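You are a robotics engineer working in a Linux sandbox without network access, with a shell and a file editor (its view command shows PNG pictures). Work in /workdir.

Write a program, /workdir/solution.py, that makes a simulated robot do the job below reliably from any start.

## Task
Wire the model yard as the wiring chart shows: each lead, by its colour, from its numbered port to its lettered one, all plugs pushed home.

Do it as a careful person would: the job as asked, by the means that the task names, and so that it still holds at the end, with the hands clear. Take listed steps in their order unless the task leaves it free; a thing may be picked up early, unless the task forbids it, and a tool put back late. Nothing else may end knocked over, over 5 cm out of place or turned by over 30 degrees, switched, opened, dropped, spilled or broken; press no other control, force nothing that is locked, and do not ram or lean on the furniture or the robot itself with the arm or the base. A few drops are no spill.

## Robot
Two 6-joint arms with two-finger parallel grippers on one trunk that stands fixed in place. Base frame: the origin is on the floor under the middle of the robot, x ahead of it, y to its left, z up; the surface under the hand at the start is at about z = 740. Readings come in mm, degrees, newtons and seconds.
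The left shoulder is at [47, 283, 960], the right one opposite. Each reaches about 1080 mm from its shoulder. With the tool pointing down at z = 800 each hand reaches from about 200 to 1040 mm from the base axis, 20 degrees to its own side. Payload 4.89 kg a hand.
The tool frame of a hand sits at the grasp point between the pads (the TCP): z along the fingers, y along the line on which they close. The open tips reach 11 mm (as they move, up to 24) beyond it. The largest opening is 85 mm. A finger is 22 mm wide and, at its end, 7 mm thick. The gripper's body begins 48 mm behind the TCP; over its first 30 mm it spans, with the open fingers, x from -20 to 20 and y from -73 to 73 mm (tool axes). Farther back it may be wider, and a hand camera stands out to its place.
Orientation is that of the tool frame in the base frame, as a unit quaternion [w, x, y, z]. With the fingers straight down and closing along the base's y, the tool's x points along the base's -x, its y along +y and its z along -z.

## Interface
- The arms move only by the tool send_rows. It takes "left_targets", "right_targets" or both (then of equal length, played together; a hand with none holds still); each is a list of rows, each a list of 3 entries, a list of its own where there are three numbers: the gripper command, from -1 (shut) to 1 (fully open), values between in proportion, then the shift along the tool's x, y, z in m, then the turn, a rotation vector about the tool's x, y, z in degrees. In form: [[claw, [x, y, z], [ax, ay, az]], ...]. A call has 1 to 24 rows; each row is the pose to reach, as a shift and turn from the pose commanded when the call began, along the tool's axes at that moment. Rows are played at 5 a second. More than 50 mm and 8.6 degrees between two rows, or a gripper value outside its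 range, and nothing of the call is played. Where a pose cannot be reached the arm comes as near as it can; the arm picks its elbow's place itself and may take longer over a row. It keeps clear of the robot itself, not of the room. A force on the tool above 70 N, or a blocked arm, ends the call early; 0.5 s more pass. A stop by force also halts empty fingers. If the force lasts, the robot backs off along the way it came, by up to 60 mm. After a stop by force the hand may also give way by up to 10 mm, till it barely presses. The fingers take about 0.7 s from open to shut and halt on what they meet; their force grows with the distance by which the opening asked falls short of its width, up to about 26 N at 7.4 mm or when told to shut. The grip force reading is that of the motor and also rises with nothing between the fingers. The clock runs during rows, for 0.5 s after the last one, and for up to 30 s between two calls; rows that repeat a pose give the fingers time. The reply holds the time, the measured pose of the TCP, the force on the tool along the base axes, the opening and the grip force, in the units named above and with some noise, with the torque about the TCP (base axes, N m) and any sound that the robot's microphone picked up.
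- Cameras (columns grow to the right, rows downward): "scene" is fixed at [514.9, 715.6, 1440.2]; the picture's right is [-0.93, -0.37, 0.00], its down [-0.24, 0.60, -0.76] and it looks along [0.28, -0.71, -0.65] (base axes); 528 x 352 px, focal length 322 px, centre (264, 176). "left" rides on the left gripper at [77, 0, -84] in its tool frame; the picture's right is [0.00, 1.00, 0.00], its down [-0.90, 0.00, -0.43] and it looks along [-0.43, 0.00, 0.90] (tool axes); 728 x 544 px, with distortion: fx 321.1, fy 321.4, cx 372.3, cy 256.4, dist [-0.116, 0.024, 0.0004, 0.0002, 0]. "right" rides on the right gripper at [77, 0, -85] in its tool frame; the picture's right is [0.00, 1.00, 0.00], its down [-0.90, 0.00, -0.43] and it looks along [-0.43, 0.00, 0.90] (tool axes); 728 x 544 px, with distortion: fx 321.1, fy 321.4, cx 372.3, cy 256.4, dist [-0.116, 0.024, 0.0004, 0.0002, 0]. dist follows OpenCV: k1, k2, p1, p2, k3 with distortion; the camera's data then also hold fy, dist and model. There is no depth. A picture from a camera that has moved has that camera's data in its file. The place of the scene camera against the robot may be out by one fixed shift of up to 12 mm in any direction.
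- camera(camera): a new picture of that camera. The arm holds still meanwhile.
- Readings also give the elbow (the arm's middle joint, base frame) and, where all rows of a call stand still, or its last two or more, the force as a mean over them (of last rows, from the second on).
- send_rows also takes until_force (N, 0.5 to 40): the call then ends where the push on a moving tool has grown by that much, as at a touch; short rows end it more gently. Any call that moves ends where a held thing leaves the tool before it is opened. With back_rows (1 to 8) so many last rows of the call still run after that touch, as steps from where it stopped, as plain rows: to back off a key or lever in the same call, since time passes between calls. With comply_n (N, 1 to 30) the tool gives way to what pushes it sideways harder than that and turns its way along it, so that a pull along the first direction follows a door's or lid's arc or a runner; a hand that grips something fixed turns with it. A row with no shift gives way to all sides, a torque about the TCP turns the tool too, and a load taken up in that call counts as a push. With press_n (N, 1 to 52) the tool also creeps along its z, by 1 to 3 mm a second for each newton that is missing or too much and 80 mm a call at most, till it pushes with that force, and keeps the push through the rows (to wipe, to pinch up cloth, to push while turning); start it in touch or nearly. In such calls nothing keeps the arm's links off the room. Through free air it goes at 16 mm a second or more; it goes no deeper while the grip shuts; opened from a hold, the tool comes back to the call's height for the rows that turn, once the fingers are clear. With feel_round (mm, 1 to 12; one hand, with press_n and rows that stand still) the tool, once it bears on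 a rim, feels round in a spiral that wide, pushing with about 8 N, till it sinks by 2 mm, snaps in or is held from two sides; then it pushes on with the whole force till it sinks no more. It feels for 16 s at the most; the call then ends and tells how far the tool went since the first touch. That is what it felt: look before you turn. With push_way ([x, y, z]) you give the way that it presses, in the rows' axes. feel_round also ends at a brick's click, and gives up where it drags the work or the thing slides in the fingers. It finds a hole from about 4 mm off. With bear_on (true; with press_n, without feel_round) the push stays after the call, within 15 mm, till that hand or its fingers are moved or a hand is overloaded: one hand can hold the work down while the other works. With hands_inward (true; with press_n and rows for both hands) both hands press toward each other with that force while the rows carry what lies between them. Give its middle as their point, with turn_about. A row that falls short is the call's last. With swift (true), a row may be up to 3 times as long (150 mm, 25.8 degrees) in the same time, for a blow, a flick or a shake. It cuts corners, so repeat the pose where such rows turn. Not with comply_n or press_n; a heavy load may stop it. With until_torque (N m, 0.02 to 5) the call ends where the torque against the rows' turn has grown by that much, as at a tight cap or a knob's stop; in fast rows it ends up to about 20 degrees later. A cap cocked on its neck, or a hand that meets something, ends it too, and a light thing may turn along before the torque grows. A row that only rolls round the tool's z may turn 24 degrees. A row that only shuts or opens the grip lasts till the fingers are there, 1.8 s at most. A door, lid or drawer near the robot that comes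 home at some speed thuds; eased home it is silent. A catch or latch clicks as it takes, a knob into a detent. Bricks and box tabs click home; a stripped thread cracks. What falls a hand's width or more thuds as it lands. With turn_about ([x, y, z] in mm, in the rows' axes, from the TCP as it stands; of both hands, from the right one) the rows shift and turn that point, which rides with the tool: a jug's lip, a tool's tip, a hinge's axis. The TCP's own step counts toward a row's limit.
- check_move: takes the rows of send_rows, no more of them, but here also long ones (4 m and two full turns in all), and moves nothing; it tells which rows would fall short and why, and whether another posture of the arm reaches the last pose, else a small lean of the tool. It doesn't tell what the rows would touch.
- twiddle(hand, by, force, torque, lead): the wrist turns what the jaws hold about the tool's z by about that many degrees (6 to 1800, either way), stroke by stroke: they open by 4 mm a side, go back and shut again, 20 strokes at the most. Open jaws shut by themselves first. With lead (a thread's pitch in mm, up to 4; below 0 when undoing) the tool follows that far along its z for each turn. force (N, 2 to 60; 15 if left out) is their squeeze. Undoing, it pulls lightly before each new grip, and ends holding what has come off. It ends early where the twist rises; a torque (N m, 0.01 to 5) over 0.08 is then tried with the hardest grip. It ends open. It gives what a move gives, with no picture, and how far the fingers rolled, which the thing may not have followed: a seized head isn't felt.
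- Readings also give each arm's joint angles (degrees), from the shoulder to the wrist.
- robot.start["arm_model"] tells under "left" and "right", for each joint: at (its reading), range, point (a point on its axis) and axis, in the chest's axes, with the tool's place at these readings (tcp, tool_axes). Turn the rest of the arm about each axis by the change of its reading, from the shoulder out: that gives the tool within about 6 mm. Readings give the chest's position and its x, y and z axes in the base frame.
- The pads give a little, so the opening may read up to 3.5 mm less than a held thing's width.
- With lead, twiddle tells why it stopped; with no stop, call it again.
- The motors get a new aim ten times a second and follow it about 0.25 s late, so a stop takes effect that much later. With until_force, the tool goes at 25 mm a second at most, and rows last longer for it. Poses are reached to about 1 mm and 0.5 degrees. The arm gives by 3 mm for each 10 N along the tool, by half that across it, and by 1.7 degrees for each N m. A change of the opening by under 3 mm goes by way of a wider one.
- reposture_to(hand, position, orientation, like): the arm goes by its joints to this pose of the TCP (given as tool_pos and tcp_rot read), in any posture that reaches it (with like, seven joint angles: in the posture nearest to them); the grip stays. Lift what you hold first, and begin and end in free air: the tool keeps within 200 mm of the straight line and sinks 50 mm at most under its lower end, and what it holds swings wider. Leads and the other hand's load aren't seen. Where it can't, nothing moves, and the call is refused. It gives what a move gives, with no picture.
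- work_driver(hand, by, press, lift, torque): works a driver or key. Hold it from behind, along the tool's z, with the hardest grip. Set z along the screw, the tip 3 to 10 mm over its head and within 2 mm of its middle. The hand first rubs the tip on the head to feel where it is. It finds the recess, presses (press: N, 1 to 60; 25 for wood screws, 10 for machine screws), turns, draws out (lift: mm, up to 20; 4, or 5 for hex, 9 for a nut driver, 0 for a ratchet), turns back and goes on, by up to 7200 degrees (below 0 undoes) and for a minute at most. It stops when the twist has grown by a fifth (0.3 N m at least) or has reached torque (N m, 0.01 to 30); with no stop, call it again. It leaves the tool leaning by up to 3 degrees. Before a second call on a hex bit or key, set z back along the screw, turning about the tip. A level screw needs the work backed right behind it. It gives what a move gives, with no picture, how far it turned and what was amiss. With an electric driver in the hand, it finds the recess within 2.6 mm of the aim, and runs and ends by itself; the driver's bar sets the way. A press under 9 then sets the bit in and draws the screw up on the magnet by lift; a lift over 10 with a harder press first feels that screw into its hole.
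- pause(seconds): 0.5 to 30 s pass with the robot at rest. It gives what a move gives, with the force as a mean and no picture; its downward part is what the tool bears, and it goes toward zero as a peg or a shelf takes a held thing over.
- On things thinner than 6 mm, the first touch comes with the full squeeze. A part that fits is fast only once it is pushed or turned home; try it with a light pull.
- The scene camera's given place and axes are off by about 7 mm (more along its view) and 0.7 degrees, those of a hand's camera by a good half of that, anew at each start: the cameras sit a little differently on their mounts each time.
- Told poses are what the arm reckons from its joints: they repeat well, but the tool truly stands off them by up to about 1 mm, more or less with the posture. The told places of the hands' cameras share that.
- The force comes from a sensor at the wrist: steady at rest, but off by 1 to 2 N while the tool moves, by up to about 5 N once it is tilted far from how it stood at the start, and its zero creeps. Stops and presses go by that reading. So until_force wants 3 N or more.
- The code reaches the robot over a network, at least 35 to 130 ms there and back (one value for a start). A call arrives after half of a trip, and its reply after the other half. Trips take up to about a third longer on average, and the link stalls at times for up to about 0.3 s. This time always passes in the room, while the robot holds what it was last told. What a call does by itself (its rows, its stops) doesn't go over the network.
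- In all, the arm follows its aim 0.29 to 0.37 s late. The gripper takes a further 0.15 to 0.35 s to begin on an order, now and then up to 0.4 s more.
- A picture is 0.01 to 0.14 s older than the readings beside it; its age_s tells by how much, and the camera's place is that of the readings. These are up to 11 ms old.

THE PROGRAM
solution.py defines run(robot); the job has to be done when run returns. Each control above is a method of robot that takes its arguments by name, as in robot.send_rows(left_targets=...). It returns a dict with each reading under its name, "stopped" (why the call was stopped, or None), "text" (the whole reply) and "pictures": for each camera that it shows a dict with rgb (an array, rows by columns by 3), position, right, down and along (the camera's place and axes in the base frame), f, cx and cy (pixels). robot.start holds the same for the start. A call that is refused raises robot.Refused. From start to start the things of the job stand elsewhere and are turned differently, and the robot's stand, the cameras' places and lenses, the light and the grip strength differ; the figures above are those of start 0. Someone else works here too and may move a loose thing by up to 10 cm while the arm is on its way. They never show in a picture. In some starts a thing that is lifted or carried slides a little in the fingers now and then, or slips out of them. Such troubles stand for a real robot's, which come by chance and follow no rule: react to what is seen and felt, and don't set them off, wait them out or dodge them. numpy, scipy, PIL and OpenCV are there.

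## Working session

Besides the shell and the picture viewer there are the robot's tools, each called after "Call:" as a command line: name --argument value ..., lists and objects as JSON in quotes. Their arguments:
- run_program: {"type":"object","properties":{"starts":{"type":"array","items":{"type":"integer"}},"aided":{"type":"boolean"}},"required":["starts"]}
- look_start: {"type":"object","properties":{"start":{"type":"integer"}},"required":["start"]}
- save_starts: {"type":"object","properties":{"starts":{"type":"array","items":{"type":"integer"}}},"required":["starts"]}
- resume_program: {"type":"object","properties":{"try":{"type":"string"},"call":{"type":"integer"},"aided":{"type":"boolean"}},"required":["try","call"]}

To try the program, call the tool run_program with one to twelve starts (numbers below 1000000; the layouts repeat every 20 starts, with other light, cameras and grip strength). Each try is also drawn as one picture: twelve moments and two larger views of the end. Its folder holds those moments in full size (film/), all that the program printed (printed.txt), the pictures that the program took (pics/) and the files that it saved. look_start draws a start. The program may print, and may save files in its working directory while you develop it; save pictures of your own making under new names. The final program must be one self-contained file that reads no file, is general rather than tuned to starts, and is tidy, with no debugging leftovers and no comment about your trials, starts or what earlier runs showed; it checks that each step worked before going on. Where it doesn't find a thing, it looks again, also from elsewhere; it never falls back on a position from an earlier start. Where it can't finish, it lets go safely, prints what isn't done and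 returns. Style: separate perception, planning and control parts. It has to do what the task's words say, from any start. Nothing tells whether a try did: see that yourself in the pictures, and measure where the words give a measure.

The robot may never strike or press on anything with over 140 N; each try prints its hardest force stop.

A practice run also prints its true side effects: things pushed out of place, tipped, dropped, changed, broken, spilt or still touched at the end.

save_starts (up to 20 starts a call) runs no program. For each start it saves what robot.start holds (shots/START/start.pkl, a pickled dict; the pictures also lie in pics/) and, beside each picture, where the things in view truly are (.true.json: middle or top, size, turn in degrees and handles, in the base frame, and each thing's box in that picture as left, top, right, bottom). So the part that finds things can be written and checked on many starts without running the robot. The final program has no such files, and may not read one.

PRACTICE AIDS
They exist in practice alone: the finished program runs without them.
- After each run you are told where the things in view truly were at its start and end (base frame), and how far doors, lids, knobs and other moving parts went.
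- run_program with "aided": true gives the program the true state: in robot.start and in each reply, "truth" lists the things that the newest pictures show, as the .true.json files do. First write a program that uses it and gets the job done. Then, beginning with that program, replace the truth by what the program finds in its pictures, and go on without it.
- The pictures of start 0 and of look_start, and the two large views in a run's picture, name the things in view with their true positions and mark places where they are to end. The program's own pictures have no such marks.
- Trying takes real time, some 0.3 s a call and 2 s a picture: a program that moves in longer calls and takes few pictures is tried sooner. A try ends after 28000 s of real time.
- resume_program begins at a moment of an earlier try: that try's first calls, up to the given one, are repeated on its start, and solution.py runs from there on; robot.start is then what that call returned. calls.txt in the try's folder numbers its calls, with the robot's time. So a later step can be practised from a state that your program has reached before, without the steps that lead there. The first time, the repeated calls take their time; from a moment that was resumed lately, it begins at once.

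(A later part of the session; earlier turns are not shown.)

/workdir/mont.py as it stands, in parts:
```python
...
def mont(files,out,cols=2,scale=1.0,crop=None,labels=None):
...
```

```bash
cd /workdir && ls && for f in src/*.py; do echo "=== $f"; cat $f; done
```

```text
base.py
cam.py
e1.py
e2.py
e3.py
e4.py
ex.py
mont.py
pics
runs
shots
solution.py
src
start0
t_cal.py
t_col.py
t_ring.py
v
=== src/a_common.py
"""Wires a model yard as its wall chart shows.

Lengths are in mm and angles in degrees, in the robot's base frame.
The file has four parts: perception, planning, control, and the job that joins them.
"""
from dataclasses import dataclass, field

import cv2
import numpy as np
from scipy import ndimage
from scipy.optimize import least_squares, linear_sum_assignment
from scipy.spatial.transform import Rotation

UP = np.array([0.0, 0.0, 1.0])
TABLE_Z = 740.0

# The row of ports: each one's distance to the left of the middle of the control panel.
PORTS = {"A": 300, "B": 260, "C": 220, "D": 180,
         "1": 108, "2": 72, "3": 36, "4": 0, "5": -36, "6": -72, "7": -108,
         "E": -190, "F": -230, "G": -270}
PORT_HEIGHT = 33.0
RING_RADII = (3.2, 7.6)

# The leads. A plug is a square body with a pin in front and a tapering boot behind.
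HUES = {"red": (-25, 9), "orange": (9, 33), "yellow": (33, 72),
        "green": (95, 160), "blue": (200, 243), "purple": (243, 300)}
COLOURS = (*HUES, "white")
PLUG_WIDTH = 14.0
PLUG_LENGTH = 28.0
PIN_LENGTH = 10.0
BOOT_LENGTH = 8.0


def unit(v):
    return np.asarray(v, float) / np.linalg.norm(v)


def wrap(angle):
    return (angle + 180.0) % 360.0 - 180.0


def turn(axes, *angles):
    return Rotation.from_euler(axes, angles if len(angles) > 1 else angles[0], degrees=True).as_matrix()


def heading(yaw):
    return np.array([np.cos(np.radians(yaw)), np.sin(np.radians(yaw)), 0.0])


def tool_rotation(yaw=0.0, lean=0.0, roll=0.0):
    """Fingers down, their tips leaning towards the heading yaw; the camera is on the other side."""
    return turn("ZXY", yaw, roll, -lean) @ np.diag([-1.0, 1.0, -1.0])


=== src/b_camera.py
# ======================================================================================
# Perception
# ======================================================================================

class View:
    """A picture with its camera. mount corrects the told camera pose (shift, rotation vector)."""

    def __init__(self, picture, mount=np.zeros(6)):
        self.picture = picture
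        self.rgb = picture["rgb"]
        u, _, vt = np.linalg.svd(np.array([picture[k] for k in ("right", "down", "along")], float).T)
        told = u @ vt
        self.centre = np.asarray(picture["position"], float) + told @ mount[:3]
        self.axes = told @ Rotation.from_rotvec(mount[3:], degrees=True).as_matrix()
        self.matrix = np.array([[picture["f"], 0, picture["cx"]],
                                [0, picture.get("fy", picture["f"]), picture["cy"]], [0, 0, 1.0]])
        self.dist = np.asarray(picture.get("dist", np.zeros(5)), float)

    def project(self, points):
        q = (np.asarray(points, float) - self.centre) @ self.axes
        depth = np.maximum(q[..., 2], 1e-3)
        x, y = q[..., 0] / depth, q[..., 1] / depth
        r2 = np.minimum(x * x + y * y, 4.0)
        k1, k2, p1, p2, k3 = self.dist
        gain = 1 + r2 * (k1 + r2 * (k2 + r2 * k3))
        u = x * gain + 2 * p1 * x * y + p2 * (r2 + 2 * x * x)
        v = y * gain + p1 * (r2 + 2 * y * y) + 2 * p2 * x * y
        return np.stack([self.matrix[0, 0] * u + self.matrix[0, 2],
                         self.matrix[1, 1] * v + self.matrix[1, 2]], -1)

    def rays(self, pixels):
        flat = np.asarray(pixels, float).reshape(-1, 1, 2)
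        criteria = (cv2.TERM_CRITERIA_COUNT, 20, 0)
        xy = cv2.undistortPointsIter(flat, self.matrix, self.dist, None, None, criteria).reshape(-1, 2)
        return np.c_[xy, np.ones(len(xy))] @ self.axes.T

    def on_plane(self, pixels, origin, normal):
        rays = self.rays(pixels)
        return self.centre + rays * ((origin - self.centre) @ normal / (rays @ normal))[:, None]

    def sample(self, image, points):
        """Values of an image that is aligned with the picture at a 2-D array of points."""
        return sample_pixels(image, self.project(points))

    def grey(self):
        return self.rgb.astype(np.float32).mean(2)


def sample_pixels(image, pixels):
    pixels = np.clip(pixels, -10, 5000).astype(np.float32)
    return cv2.remap(image, pixels, None, cv2.INTER_LINEAR, borderMode=cv2.BORDER_CONSTANT)


def plane_grid(origin, row_axis, rows, column_axis, columns):
    return origin + np.multiply.outer(rows, row_axis)[:, None] + np.multiply.outer(columns, column_axis)[None]


=== src/c_ports.py
# ---- the ports ------------------------------------------------------------------------

@dataclass
class Row:
    """The common face of the three boxes: origin at the middle port, yaw the way in."""
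    origin: np.ndarray
    yaw: float

    @property
    def inward(self):
        return heading(self.yaw)

    @property
    def left(self):
        return heading(self.yaw + 90)

    @property
    def table(self):
        return self.origin[2] - PORT_HEIGHT

    def point(self, out, along, height=0.0):
        """The point so far out from the face, to the left of the middle and above the table."""
        return self.origin - out * self.inward + along * self.left + (height - PORT_HEIGHT) * UP

    def port(self, name):
        return self.point(0, PORTS[name], PORT_HEIGHT)

    def out(self, points):
        return (self.origin - points) @ self.inward

    def along(self, points):
        return (points - self.origin) @ self.left


def ring_evidence(view, xs, ys):
    """How much each place at the height of the ports looks like a light ring round a hole."""
    image = np.log(cv2.GaussianBlur(view.grey(), (0, 0), 0.5) + 20)
    grid = plane_grid((TABLE_Z + PORT_HEIGHT) * UP, heading(0), xs, heading(90), ys)
    middle = view.project(grid)
    sideways, upward = view.project(grid + heading(90)) - middle, view.project(grid + UP) - middle

    def circle(radius):
        return np.array([sample_pixels(image, middle + radius * (np.cos(a) * sideways + np.sin(a) * upward))
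                         for a in np.arange(10) * np.pi / 5])

    ring = circle(np.mean(RING_RADII))
    contrast = np.minimum((ring - circle(RING_RADII[1] + 2.5)).min(0),
                          2 * (ring.min(0) - sample_pixels(image, middle)))
    return np.clip(contrast / 0.25, 0, 1)


def find_row(views):
    """The rough place of the row of ports, or None if too few rings are seen."""
    xs, ys = np.arange(560.0, 1060.0), np.arange(-560.0, 580.0)
    evidence = np.max([ring_evidence(view, xs, ys) for view in views], axis=0)
    evidence = cv2.GaussianBlur(cv2.dilate(evidence, np.ones((15, 15))), (0, 0), 2.5)
    best_score, best = 0.0, None
    for yaw in np.arange(-15, 15.1, 0.75):
        total = sum(ndimage.shift(evidence, -np.round(offset * heading(yaw + 90)[:2]), order=0)
                    for offset in PORTS.values())
        i, j = np.unravel_index(total.argmax(), total.shape)
        if total[i, j] > best_score:
            best_score, best = total[i, j], Row(np.array([xs[i], ys[j], TABLE_Z + PORT_HEIGHT]), yaw)
    return best if best_score > 8.5 else None


def ring_pixel(view, row, guess, reach, likeness=0.85):
    """The pixel of the middle of the ring within reach of the guess; None if it isn't seen whole."""
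    step, half = 0.4, RING_RADII[1] + 3
    count = int(half / step)
    radius = np.hypot(*np.mgrid[-count:count + 1, -count:count + 1]) * step
    template = ((radius > RING_RADII[0]) & (radius < RING_RADII[1])).astype(np.float32)
    template = cv2.GaussianBlur(template, (0, 0), 0.6 / step)
    span = np.arange(-count - int(reach / step), count + int(reach / step) + 1) * step
    patch = view.sample(view.grey(), plane_grid(guess, UP, span, row.left, span))
    score = cv2.matchTemplate(patch, template, cv2.TM_CCOEFF_NORMED)
    i, j = np.unravel_index(score.argmax(), score.shape)
    if score[i, j] < likeness or not (0 < i < len(score) - 1 and 0 < j < len(score) - 1):
        return None

    def peak(a, b, c):
        return 0.5 * (a - c) / (a - 2 * b + c)

    rise = span[i + count] + step * peak(*score[i - 1:i + 2, j])
    shift = span[j + count] + step * peak(*score[i, j - 1:j + 2])
    return view.project(guess + rise * UP + shift * row.left)


def calibrate(pictures, row):
    """Fits a hand camera's mount and the row to the rings in pictures from several sides.

    Returns the mount, the row and the misfit in pixels.
    """
    start = np.r_[np.zeros(6), row.origin, row.yaw]
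    spread = np.r_[[5.0] * 3, [1.0] * 3, [30.0] * 3, 10.0]
    values, misfit = start, np.inf
    for reach, likeness in ((17, 0.75), (9, 0.8), (3, 0.88)):
        row = Row(values[6:9], values[9])
        seen = []
        for picture in pictures:
            view = View(picture, values[:6])
            found = {name: ring_pixel(view, row, row.port(name), reach, likeness) for name in PORTS
                     if unit(row.port(name) - view.centre) @ row.inward > 0.45}
            found = {name: pixel for name, pixel in found.items() if pixel is not None}
            if found:
                seen.append((picture, list(found), np.array(list(found.values()))))
        if not seen:
            return values[:6], row, np.inf

        def errors(v):
            fitted = Row(v[6:9], v[9])
            return np.concatenate([(View(picture, v[:6]).project([fitted.port(n) for n in names]) - pixels).ravel()
                                   for picture, names, pixels in seen])

        values = least_squares(lambda v: np.r_[errors(v) / 0.4, (v - start) / spread], values, loss="soft_l1").x
        misfit = 1.48 * np.median(np.abs(errors(values))) if len(seen) >= 5 else np.inf
    return values[:6], Row(values[6:9], values[9]), misfit


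=== src/e_leads.py
# ---- the leads ------------------------------------------------------------------------

def ramp(values, low, high):
    return np.clip((values - low) / (high - low), 0, 1)


def balanced_hsv(rgb):
    """Hue, saturation and value after the grey of the background has been made neutral."""
    image = cv2.GaussianBlur(rgb.astype(np.float32), (0, 0), 0.6)
    pixels = image[::4, ::4].reshape(-1, 3)
    dull = pixels[(pixels.min(1) > 0.6 * pixels.max(1)) & (pixels.min(1) > 35) & (pixels.max(1) < 235)]
    cast = np.median(dull / dull.mean(1, keepdims=True), axis=0) if len(dull) > 100 else np.ones(3)
    return cv2.split(cv2.cvtColor((image / cast).astype(np.float32), cv2.COLOR_RGB2HSV))


def disc(diameter):
    size = int(diameter) | 1
    return cv2.getStructuringElement(cv2.MORPH_ELLIPSE, (size, size))


class Colours:
    """For each lead colour, how surely each pixel of a view shows it (0 to 1)."""

    def __init__(self, view, table):
        self.view = view
        hue, self.saturation, self.value = balanced_hsv(view.rgb)
        vivid = ramp(self.saturation, 0.28, 0.6) * ramp(self.saturation * self.value, 8, 20)
        self.evidence = {name: vivid * (np.abs(wrap(hue - (low + high) / 2)) <= (high - low) / 2)
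                         for name, (low, high) in HUES.items()}
        plug_pixels = PLUG_WIDTH * view.matrix[0, 0] / (view.centre[2] - table)
        size = int(2.2 * plug_pixels) | 1
        darkest = self.value * (1 - self.saturation)
        smooth = cv2.GaussianBlur(self.value, (0, 0), 1.5)
        background = cv2.morphologyEx(cv2.morphologyEx(smooth, cv2.MORPH_CLOSE, np.ones((5, 5))),
                                      cv2.MORPH_OPEN, np.ones((size, size)))
        median = cv2.medianBlur(np.clip(smooth, 0, 255).astype(np.uint8), 2 * size + 1)
        self.background = np.maximum(background, median.astype(np.float32))
        lift = (darkest + 10) / (self.background + 10)
        self.evidence["white"] = ramp(lift, 1.06, 1.3) * (1 - ramp(self.saturation, 0.2, 0.35))


=== src/m_control.py
# ======================================================================================
# Control
# ======================================================================================

class Arm:
    """One arm with its gripper and camera. Moves are given as poses in the base frame."""
    ROWS_PER_CALL = 24
    FULL_OPENING = 85.0

    def __init__(self, robot, side):
        self.robot, self.side = robot, side
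        self.sign = 1 if side == "left" else -1
        self.reply = robot.start
        self.opening = self.FULL_OPENING
        self.mount = np.zeros(6)
        self.row = None
        self.aim = (self.position, self.rotation)

    def reading(self, name):
        return np.asarray(self.reply[f"{self.side}_{name}"], float)

    @property
    def position(self):
        return self.reading("tool_pos")

    @property
    def rotation(self):
        return Rotation.from_quat(np.roll(self.reading("tcp_rot"), -1)).as_matrix()

    @property
    def force(self):
        return self.reading("ft_force")

    @property
    def width(self):
        return float(self.reading("width"))

    def look(self):
        return View(self.robot.camera(camera=self.side)["pictures"][self.side], self.mount)

    def pause(self, seconds=0.5):
        self.reply = self.robot.pause(seconds=seconds)

    def play(self, poses, **options):
        """Plays poses as rows. Returns False if a call was stopped."""
        claw = float(np.clip(2 * self.opening / self.FULL_OPENING - 1, -1, 1))
        for first in range(0, len(poses), self.ROWS_PER_CALL):
            chunk = poses[first:first + self.ROWS_PER_CALL]
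            origin, axes = self.aim
            rows = [[claw, (axes.T @ (p - origin) / 1000).tolist(),
                     Rotation.from_matrix(axes.T @ r).as_rotvec(degrees=True).tolist()] for p, r in chunk]
            self.reply = self.robot.send_rows(**{f"{self.side}_targets": rows}, **options)
            self.aim = chunk[-1]
            if self.reply["stopped"]:
                self.aim = (self.position, self.rotation)
                return False
        return True

    def follow(self, stations, speed=220.0, rest=0, **options):
        """Goes through (position, rotation) stations, slowing at the end; rest adds rows at a standstill."""
        poses, (position, rotation) = [], self.aim
        for goal, goal_rotation in stations:
            goal = position if goal is None else np.asarray(goal, float)
            goal_rotation = rotation if goal_rotation is None else goal_rotation
            twist = Rotation.from_matrix(rotation.T @ goal_rotation).as_rotvec()
            count = int(max(np.linalg.norm(goal - position) / (speed / 5), np.linalg.norm(twist) / np.radians(8))) + 1
            shares = list(np.arange(1, count + 1) / count)
            if len(poses) + count > 1 and goal is not position and stations[-1][0] is not None:
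                shares.insert(-1, 1 - 0.25 / count)
            poses += [(position + s * (goal - position), rotation @ Rotation.from_rotvec(s * twist).as_matrix())
                      for s in shares]
            position, rotation = goal, goal_rotation
        return self.play(poses + poses[-1:] * rest, **options)

    def move(self, position=None, rotation=None, **options):
        return self.follow([(position, rotation)], **options)

    def grip(self, opening):
        self.opening = opening
        return self.play([self.aim] * 3)
```

```bash
cd /workdir && cat ex.py e3.py e4.py mont.py cam.py; ls runs; ls runs/005_start21/pics; cat runs/005_start21/printed.txt
```

```text
import pickle,time
def show(a,tag=''):
    l=a.reply;h=a.side
    print(tag,h,'t',l['t'],l[h+'_tool_pos'],'aim',a.aim[0].round(1),'F',l[h+'_ft_force'],'M',l[h+'_moment'],'w',l[h+'_width'],l['stopped'],[x for x in l['text'].split('\n') if 'sound' in x or 'heard' in x],flush=True)
def aim_camera(target,distance,yaw,lean,roll):
    R=tool_rotation(yaw,lean,roll)
    d=R@unit([-0.35,0,0.94])
    return target-d*distance-R@np.array([77,0,-84.]),R
def survey(robot,sides=('left','right')):
    arms={s:Arm(robot,s) for s in('left','right')}
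    for a in arms.values(): a.move([500,a.sign*230,1000],tool_rotation(0,15),rest=1)
    row=find_row([a.look() for a in arms.values()]); print(row)
    arms['right'].move([450,-400,1020],tool_rotation())
    for a in [arms[s] for s in sides]:
        pics=[]
        for along,dist,yaw,lean,roll in [(130,300,0,15,0),(130,250,-40,28,0),(160,230,0,30,20),(150,250,35,28,0),(100,230,0,30,-20),(60,250,0,42,0)]:
            p,R=aim_camera(row.point(0,a.sign*along,30),dist,a.sign*yaw,lean,a.sign*roll)
            a.move(p,R,rest=2); pics.append(a.look().picture)
        a.mount,a.row,mis=calibrate(pics,row); print(a.side,a.mount.round(2),a.row,mis)
        a.move([450,a.sign*400,1020],tool_rotation())
    return arms

LEAN=10
def tcp_for(centre,yaw): return np.array(centre,float)-heading(yaw)*5.8+UP*21.5
def truth(a,name):
    r=a.robot.camera(camera='scene')
    return [t for t in r['truth'] if t['name']==name]
def grab(a,centre,yaw,w=26):
    p=tcp_for(centre,yaw);R=tool_rotation(yaw,LEAN);a.opening=w
    a.move(p+UP*60,R,rest=1);a.look();a.move(p,R,speed=80,rest=1);show(a,'down');a.look();a.grip(0);show(a,'grip')
def run(robot):
    arms=survey(robot,['left']);a=arms['left'];row=a.row
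    c=np.array([662,-69,747.])-heading(9)
    grab(a,c,9);a.move(a.aim[0]+UP*70,speed=100);a.look()
    R=tool_rotation(row.yaw,LEAN)
    home=tcp_for(row.port('1')-row.inward*14,row.yaw)
    a.move(home-row.inward*60+UP*40,R);a.move(home-row.inward*20,rest=1);a.look()
    for dy,dz in[(6,0),(0,0),(0,0),(1,0),(2,0),(3,0),(0,1.5),(0,-1.5),(0,2.5),(0,-2.5)]:
        o=row.left*dy+UP*dz;print('OFFSET',dy,dz)
        a.move(home+o-row.inward*14,rest=1)
        if dy==0 and dz==0 and not hasattr(a,'did'):
            a.did=1
            for d in(10,8,6,4,3,2,1,0,-1,-2,-3):
                a.move(home+o-row.inward*d,rest=2);show(a,f'd{d}')
            print(a.reply['text']);a.look()
            for d in(0,2,4,6,8,10):
                a.move(home+o-row.inward*d,rest=2);show(a,f'back{d}')
        else:
            ok=a.move(home+o+row.inward*4,speed=15,until_force=20);show(a,'push');print((a.position-home).round(1))
            if dy==0 and dz==0:print(a.reply['text'])
        a.move(home+o-row.inward*14,speed=25,rest=1);show(a,'back');a.look()
    a.move(home-row.inward*14,rest=1);a.move(home+row.inward*4,speed=15,until_force=20);show(a,'push')
    a.grip(24);a.move(a.aim[0]+UP*60-row.inward*10,speed=100);a.look();a.move(row.point(170,0,230),tool_rotation(),rest=1);a.look()
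    print(truth(a,'red plug'))
def run(robot):
    arms={s:Arm(robot,s) for s in('left','right')}
    for a in arms.values(): a.move([500,a.sign*230,1000],tool_rotation(0,15),rest=1)
    row=find_row([a.look() for a in arms.values()]); print(row)
    for a in arms.values(): a.move(row.point(300,a.sign*300,400),tool_rotation(0,0),rest=1);show(a)
    for a in arms.values(): a.look()
    robot.camera(camera='scene')
    for a in arms.values(): a.move(row.point(350,a.sign*260,300),tool_rotation(0,0),rest=1);show(a)
    for a in arms.values(): a.look()
    a=arms['right']
    a.move(row.point(130,0,270),tool_rotation(0,72),rest=1);show(a);a.look()
import cv2,numpy as np,sys
def mont(files,out,cols=2,scale=1.0,crop=None,labels=None):
    ims=[]
    for i,f in enumerate(files):
        im=cv2.imread(f) if isinstance(f,str) else f
        if crop: im=im[crop[1]:crop[3],crop[0]:crop[2]]
        im=cv2.resize(im,None,fx=scale,fy=scale,interpolation=cv2.INTER_CUBIC if scale>1 else cv2.INTER_AREA)
        if labels: cv2.putText(im,str(labels[i]),(4,16),0,0.55,(255,0,255),2)
        ims.append(im)
    h=max(i.shape[0] for i in ims);w=max(i.shape[1] for i in ims)
    rows=(len(ims)+cols-1)//cols
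    M=np.zeros((rows*h,cols*w,3),np.uint8)
    for k,im in enumerate(ims):
        M[k//cols*h:k//cols*h+im.shape[0],k%cols*w:k%cols*w+im.shape[1]]=im
    cv2.imwrite(out,M)
import numpy as np, cv2, json
class Cam:
    def __init__(s,p):
        s.rgb=p['rgb']; s.c=np.array(p['position'],float)
        R=np.array([p['right'],p['down'],p['along']],float).T
        u,_,v=np.linalg.svd(R); s.R=u@v
        s.K=np.array([[p['f'],0,p['cx']],[0,p.get('fy',p['f']),p['cy']],[0,0,1]]); s.d=np.array(p.get('dist',[0]*5),float)
    def proj(s,X):
        q=(np.asarray(X,float)-s.c)@s.R
        x,y=q[...,0]/q[...,2],q[...,1]/q[...,2]; r=x*x+y*y; k1,k2,p1,p2,k3=s.d
        g=1+r*(k1+r*(k2+r*k3))
        return np.stack([s.K[0,0]*(x*g+2*p1*x*y+p2*(r+2*x*x))+s.K[0,2],s.K[1,1]*(y*g+p1*(r+2*y*y)+2*p2*x*y)+s.K[1,2]],-1)
    def ray(s,uv):
        n=cv2.undistortPointsIter(np.asarray(uv,float).reshape(-1,1,2),s.K,s.d,None,None,(3,30,1e-9)).reshape(-1,2)
        return np.c_[n,np.ones(len(n))]@s.R.T
    def onz(s,uv,z):
        d=s.ray(uv); return s.c+d*((z-s.c[2])/d[:,2])[:,None]
def load(f):
    p=json.load(open(f.replace('.png','.json'))); p['rgb']=cv2.imread(f)[...,::-1].copy(); return p
def rings(rgb):
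    g=cv2.GaussianBlur(rgb.mean(2).astype('f4'),(0,0),0.5)
    g=cv2.resize(g,None,fx=3,fy=3,interpolation=cv2.INTER_CUBIC)
    hi=cv2.dilate(g,np.ones((45,45))); lo=cv2.erode(g,np.ones((45,45)))
    m=((g>(hi+lo)/2)&(hi-lo>25)).astype('u1')
    cs,h=cv2.findContours(m,cv2.RETR_CCOMP,cv2.CHAIN_APPROX_NONE); out=[]
    for i,c in enumerate(cs):
        if h[0][i][3]>=0 or h[0][i][2]<0 or len(c)<20: continue
        e=cv2.fitEllipse(c); A=np.pi*e[1][0]*e[1][1]/4
        if abs(cv2.contourArea(c)/A-1)>.03 or cv2.contourArea(c)/cv2.contourArea(cv2.convexHull(c))<.95: continue
        k=cs[h[0][i][2]]
        if np.linalg.norm(k.mean(0)[0]-e[0])>.12*e[1][1] or cv2.contourArea(k)>.35*A: continue
        out.append(((e[0][0]+.5)/3-.5,(e[0][1]+.5)/3-.5,e[1][0]/3,e[1][1]/3))
    return np.array(out).reshape(-1,4)
002_start0
003_start0
003_start10
003_start15
003_start7
004_start0
005_start21
005_start22
005_start24
005_start25
005_start30
005_start36
005_start37
005_start39
000_left.json
000_left.png
000_right.json
000_right.png
000_scene.json
000_scene.png
003_left.json
003_left.png
004_right.json
004_right.png
008_left.json
008_left.png
009_right.json
009_right.png
010_scene.json
010_scene.png
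013_left.json
013_left.png
014_right.json
014_right.png
017_right.json
017_right.png
Row(origin=array([731.,   1., 773.]), yaw=np.float64(0.75))
 left t 8.1 [426.9, 297.0, 1139.8] aim [ 427.1  297.  1140. ] F [0.1, -0.2, 0.0] M [0.01, 0.01, 0.0] w 85.2 None []
 right t 10.0 [434.9, -303.0, 1140.2] aim [ 435.  -302.9 1140. ] F [0.0, 0.2, -0.2] M [-0.02, 0.0, -0.02] w 85.2 None []
 left t 12.0 [377.5, 256.6, 1040.1] aim [ 377.6  256.4 1040. ] F [0.2, 0.0, 0.0] M [-0.01, 0.02, 0.01] w 85.2 None []
 right t 13.7 [383.6, -263.6, 1040.2] aim [ 384.4 -263.6 1040. ] F [-0.4, -0.2, 0.2] M [0.03, -0.05, -0.02] w 85.2 None []
 right t 17.0 [600.3, -0.7, 1009.3] aim [ 6.01e+02 -7.00e-01  1.01e+03] F [-1.0, -0.7, -2.1] M [0.06, -0.37, 0.08] w 85.2 None []
```

```bash
cd /workdir && python -c "
from mont import mont
mont([f'runs/005_start{s}/pics/{n}.png' for s in (21,37) for n in ('008_left','009_right')],'v/a.png',2,1.0)
mont([f'runs/005_start{s}/pics/{n}.png' for s in (21,39) for n in ('013_left','014_right')],'v/b.png',2,1.0)
"
```

```text
(no output)
```

View /workdir/v/a.png

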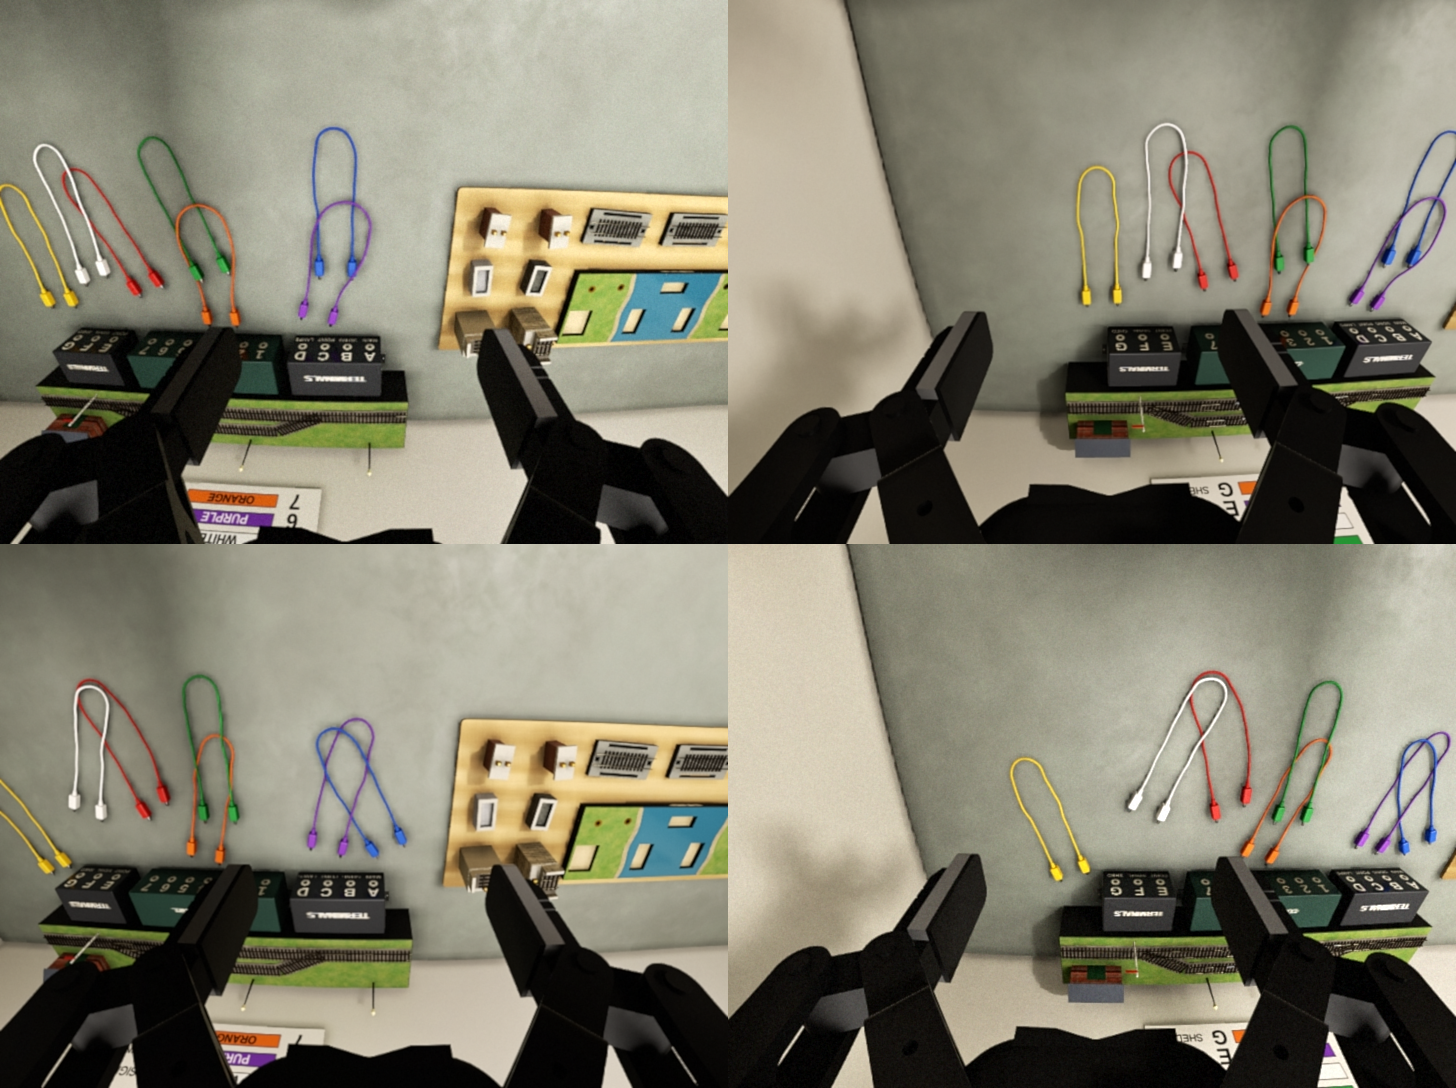

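View /workdir/v/b.png

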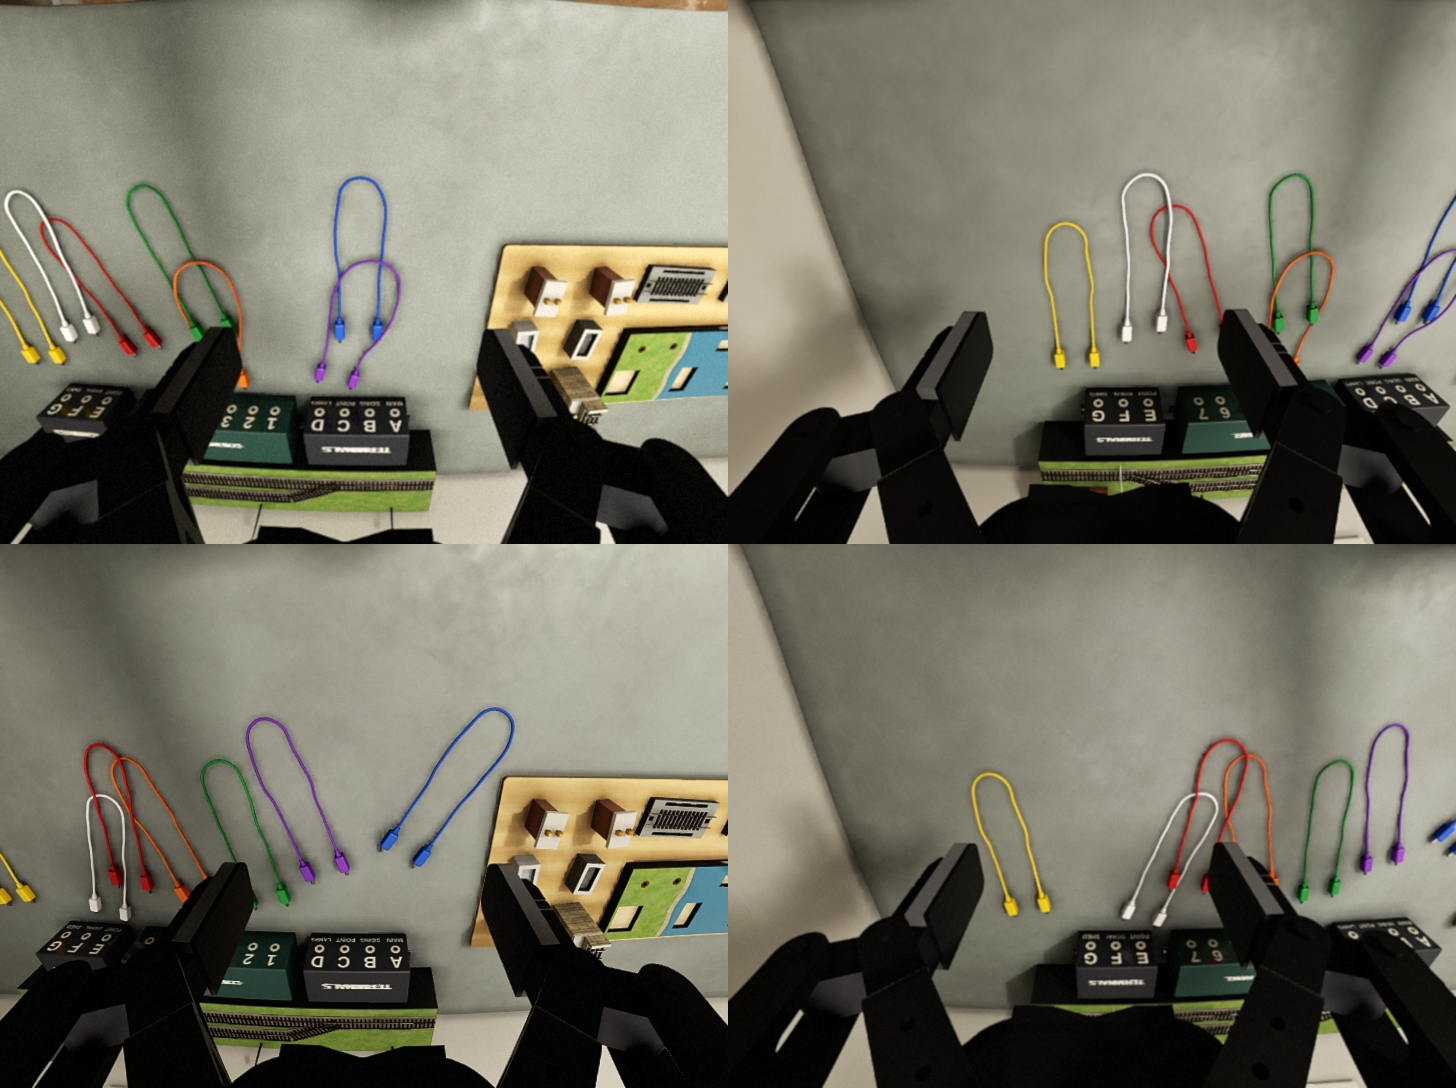

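```bash
cd /workdir && python -c "
from mont import mont
mont([f'runs/005_start{s}/pics/017_right.png' for s in (21,24,36,39)],'v/a.png',2,1.0)
"
```

```text
(no output)
```

View /workdir/v/a.png

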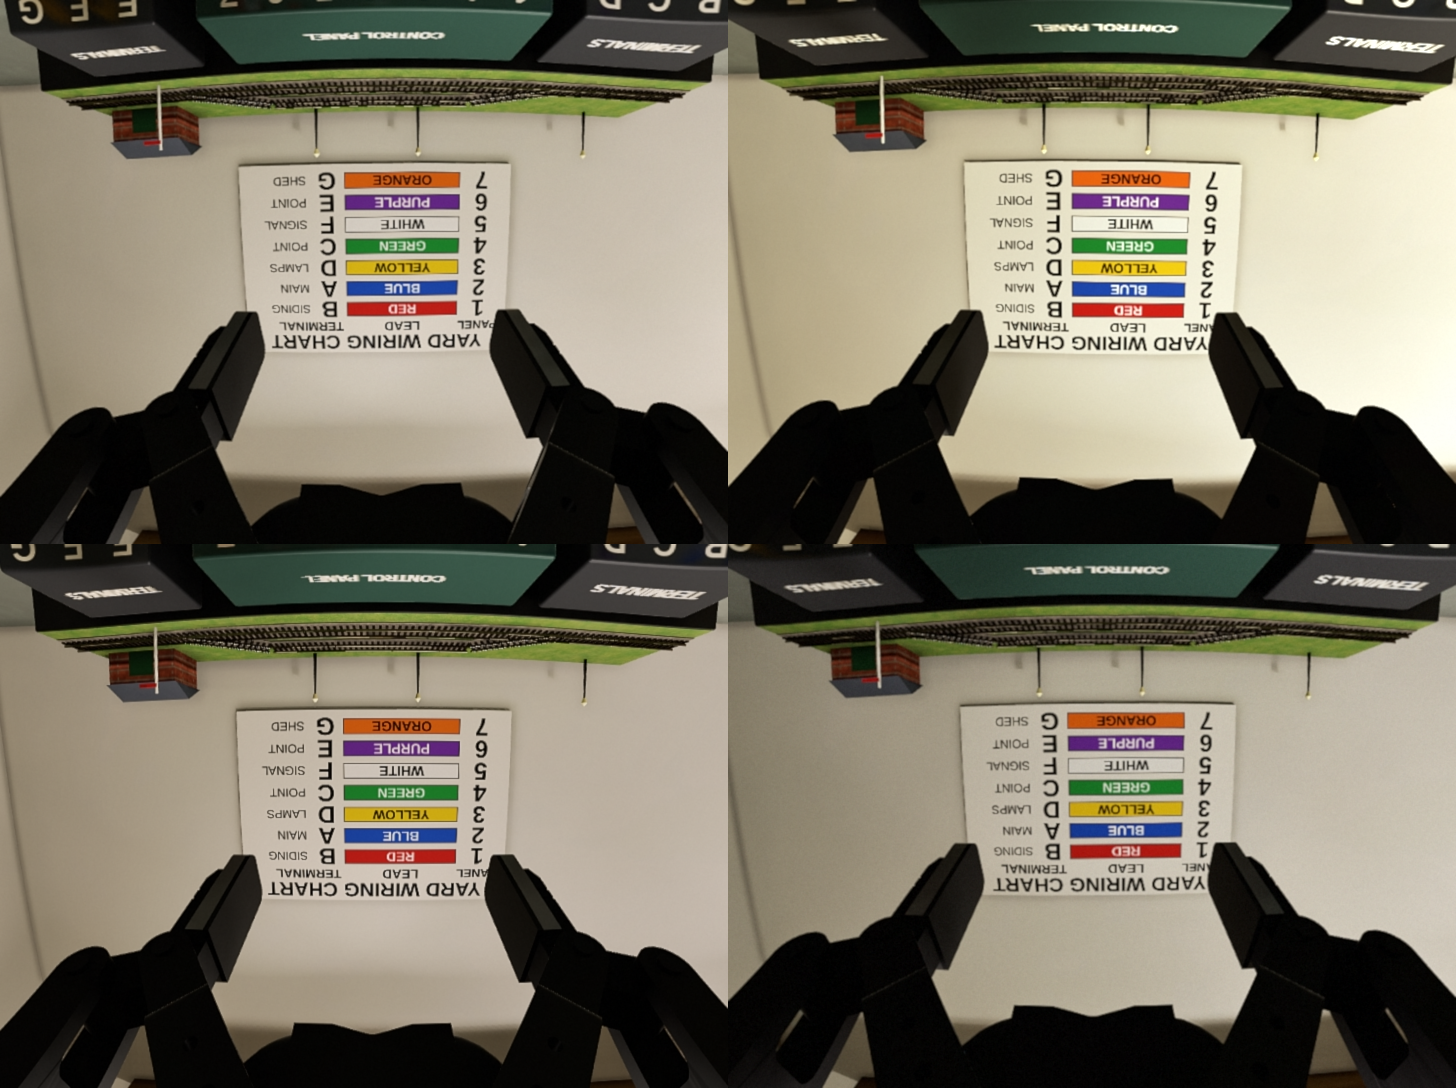

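```bash
cd /workdir && ls runs/003_start7/pics/*.png | tr '\n' ' '; cat runs/003_start7/printed.txt | head; cat t_cal.py; python -c "
from mont import mont
import glob
f=sorted(glob.glob('runs/003_start7/pics/*_left.png'))
mont(f[1:10],'v/a.png',3,0.66,labels=[x[-12:] for x in f[1:10]])
"
```

```text
runs/003_start7/pics/000_left.png runs/003_start7/pics/000_right.png runs/003_start7/pics/000_scene.png runs/003_start7/pics/003_left.png runs/003_start7/pics/004_right.png runs/003_start7/pics/008_left.png runs/003_start7/pics/010_left.png runs/003_start7/pics/013_left.png runs/003_start7/pics/015_left.png runs/003_start7/pics/017_left.png runs/003_start7/pics/020_left.png runs/003_start7/pics/022_left.png runs/003_start7/pics/025_left.png runs/003_start7/pics/029_right.png runs/003_start7/pics/031_right.png runs/003_start7/pics/034_right.png runs/003_start7/pics/036_right.png runs/003_start7/pics/038_right.png runs/003_start7/pics/041_right.png runs/003_start7/pics/043_right.png runs/003_start7/pics/046_right.png runs/003_start7/pics/048_right.png Row(origin=array([735.,  54., 770.]), yaw=np.float64(-0.75))
 left t 9.8 [659.2, 184.2, 953.3] aim [658.9 184.  953.3] F [0.2, -0.7, -0.2] M [0.08, 0.01, 0.03] w 85.1 None []
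 left t 12.3 [675.8, 235.6, 897.4] aim [675.7 235.1 897.9] F [1.5, -0.6, 0.3] M [0.1, 0.17, 0.02] w 85.1 None []
 left t 14.8 [668.7, 175.1, 876.1] aim [668.5 175.6 875.5] F [1.1, 0.3, 0.8] M [-0.1, 0.25, 0.01] w 85.1 None []
 left t 17.4 [672.1, 158.6, 897.8] aim [671.8 158.3 897.9] F [0.2, -0.5, 0.3] M [0.01, 0.09, 0.0] w 85.1 None []
 left t 19.7 [667.6, 192.2, 875.8] aim [667.7 192.4 875.5] F [1.9, -1.0, 1.0] M [0.17, 0.25, 0.03] w 85.1 None []
 left t 21.7 [627.3, 113.8, 875.0] aim [627.6 114.  874.8] F [2.1, -1.3, -0.2] M [0.12, 0.23, 0.13] w 85.1 None []
left [-1.81 -0.34  2.05 -0.81 -0.25 -0.19] Row(origin=array([740.31601924,  50.67457901, 773.03185073]), yaw=np.float64(-0.14378687545399854)) 0.18578223780354108
 right t 33.7 [655.4, -75.6, 953.8] aim [655.5 -76.  953.3] F [-0.7, 1.7, 0.4] M [-0.21, -0.09, -0.06] w 85.1 None []
 right t 36.3 [672.0, -127.5, 898.5] aim [ 672.3 -127.1  897.9] F [-1.6, 2.3, 1.4] M [-0.3, -0.14, -0.12] w 85.1 None []
import solution as S, glob, sys
from solution import *
from cam import load
from mont import mont
np.set_printoptions(precision=2,suppress=True,linewidth=170)
rows={0:(790,0),7:(740,50),15:(890,50),10:(740,-100)}
tiles=[];faces=[]
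for st,(x,y) in rows.items():
  for side in('left','right'):
    fs=sorted(glob.glob(f'runs/003_start{st}/pics/*{side}.png'))[2:8]
    pics=[load(f) for f in fs]
    m,row,mis=calibrate(pics,Row(np.array([x,y,773.]),0)); print(st,side,m,row,mis)
    sp=np.arange(-12,12.1,.2)
    for p in pics:
        v=View(p,m)
        faces.append(v.sample(v.rgb,plane_grid(row.origin,-UP,np.arange(-50,45,.6),-row.left,np.arange(-330,300,.6))))
        print([(n,None if q is None else (q-v.project(row.port(n))).round(1).tolist()) for n in PORTS for q in [ring_pixel(v,row,row.port(n),4)] if q is not None]) if st==0 else 0
        n='B' if side=='left' else 'F'
        tiles.append(v.sample(v.rgb,plane_grid(row.port(n),-UP,sp,-row.left,sp)))
mont(tiles,'v/a.png',12); mont(faces[:12],'v/b.png',2,0.9)
```

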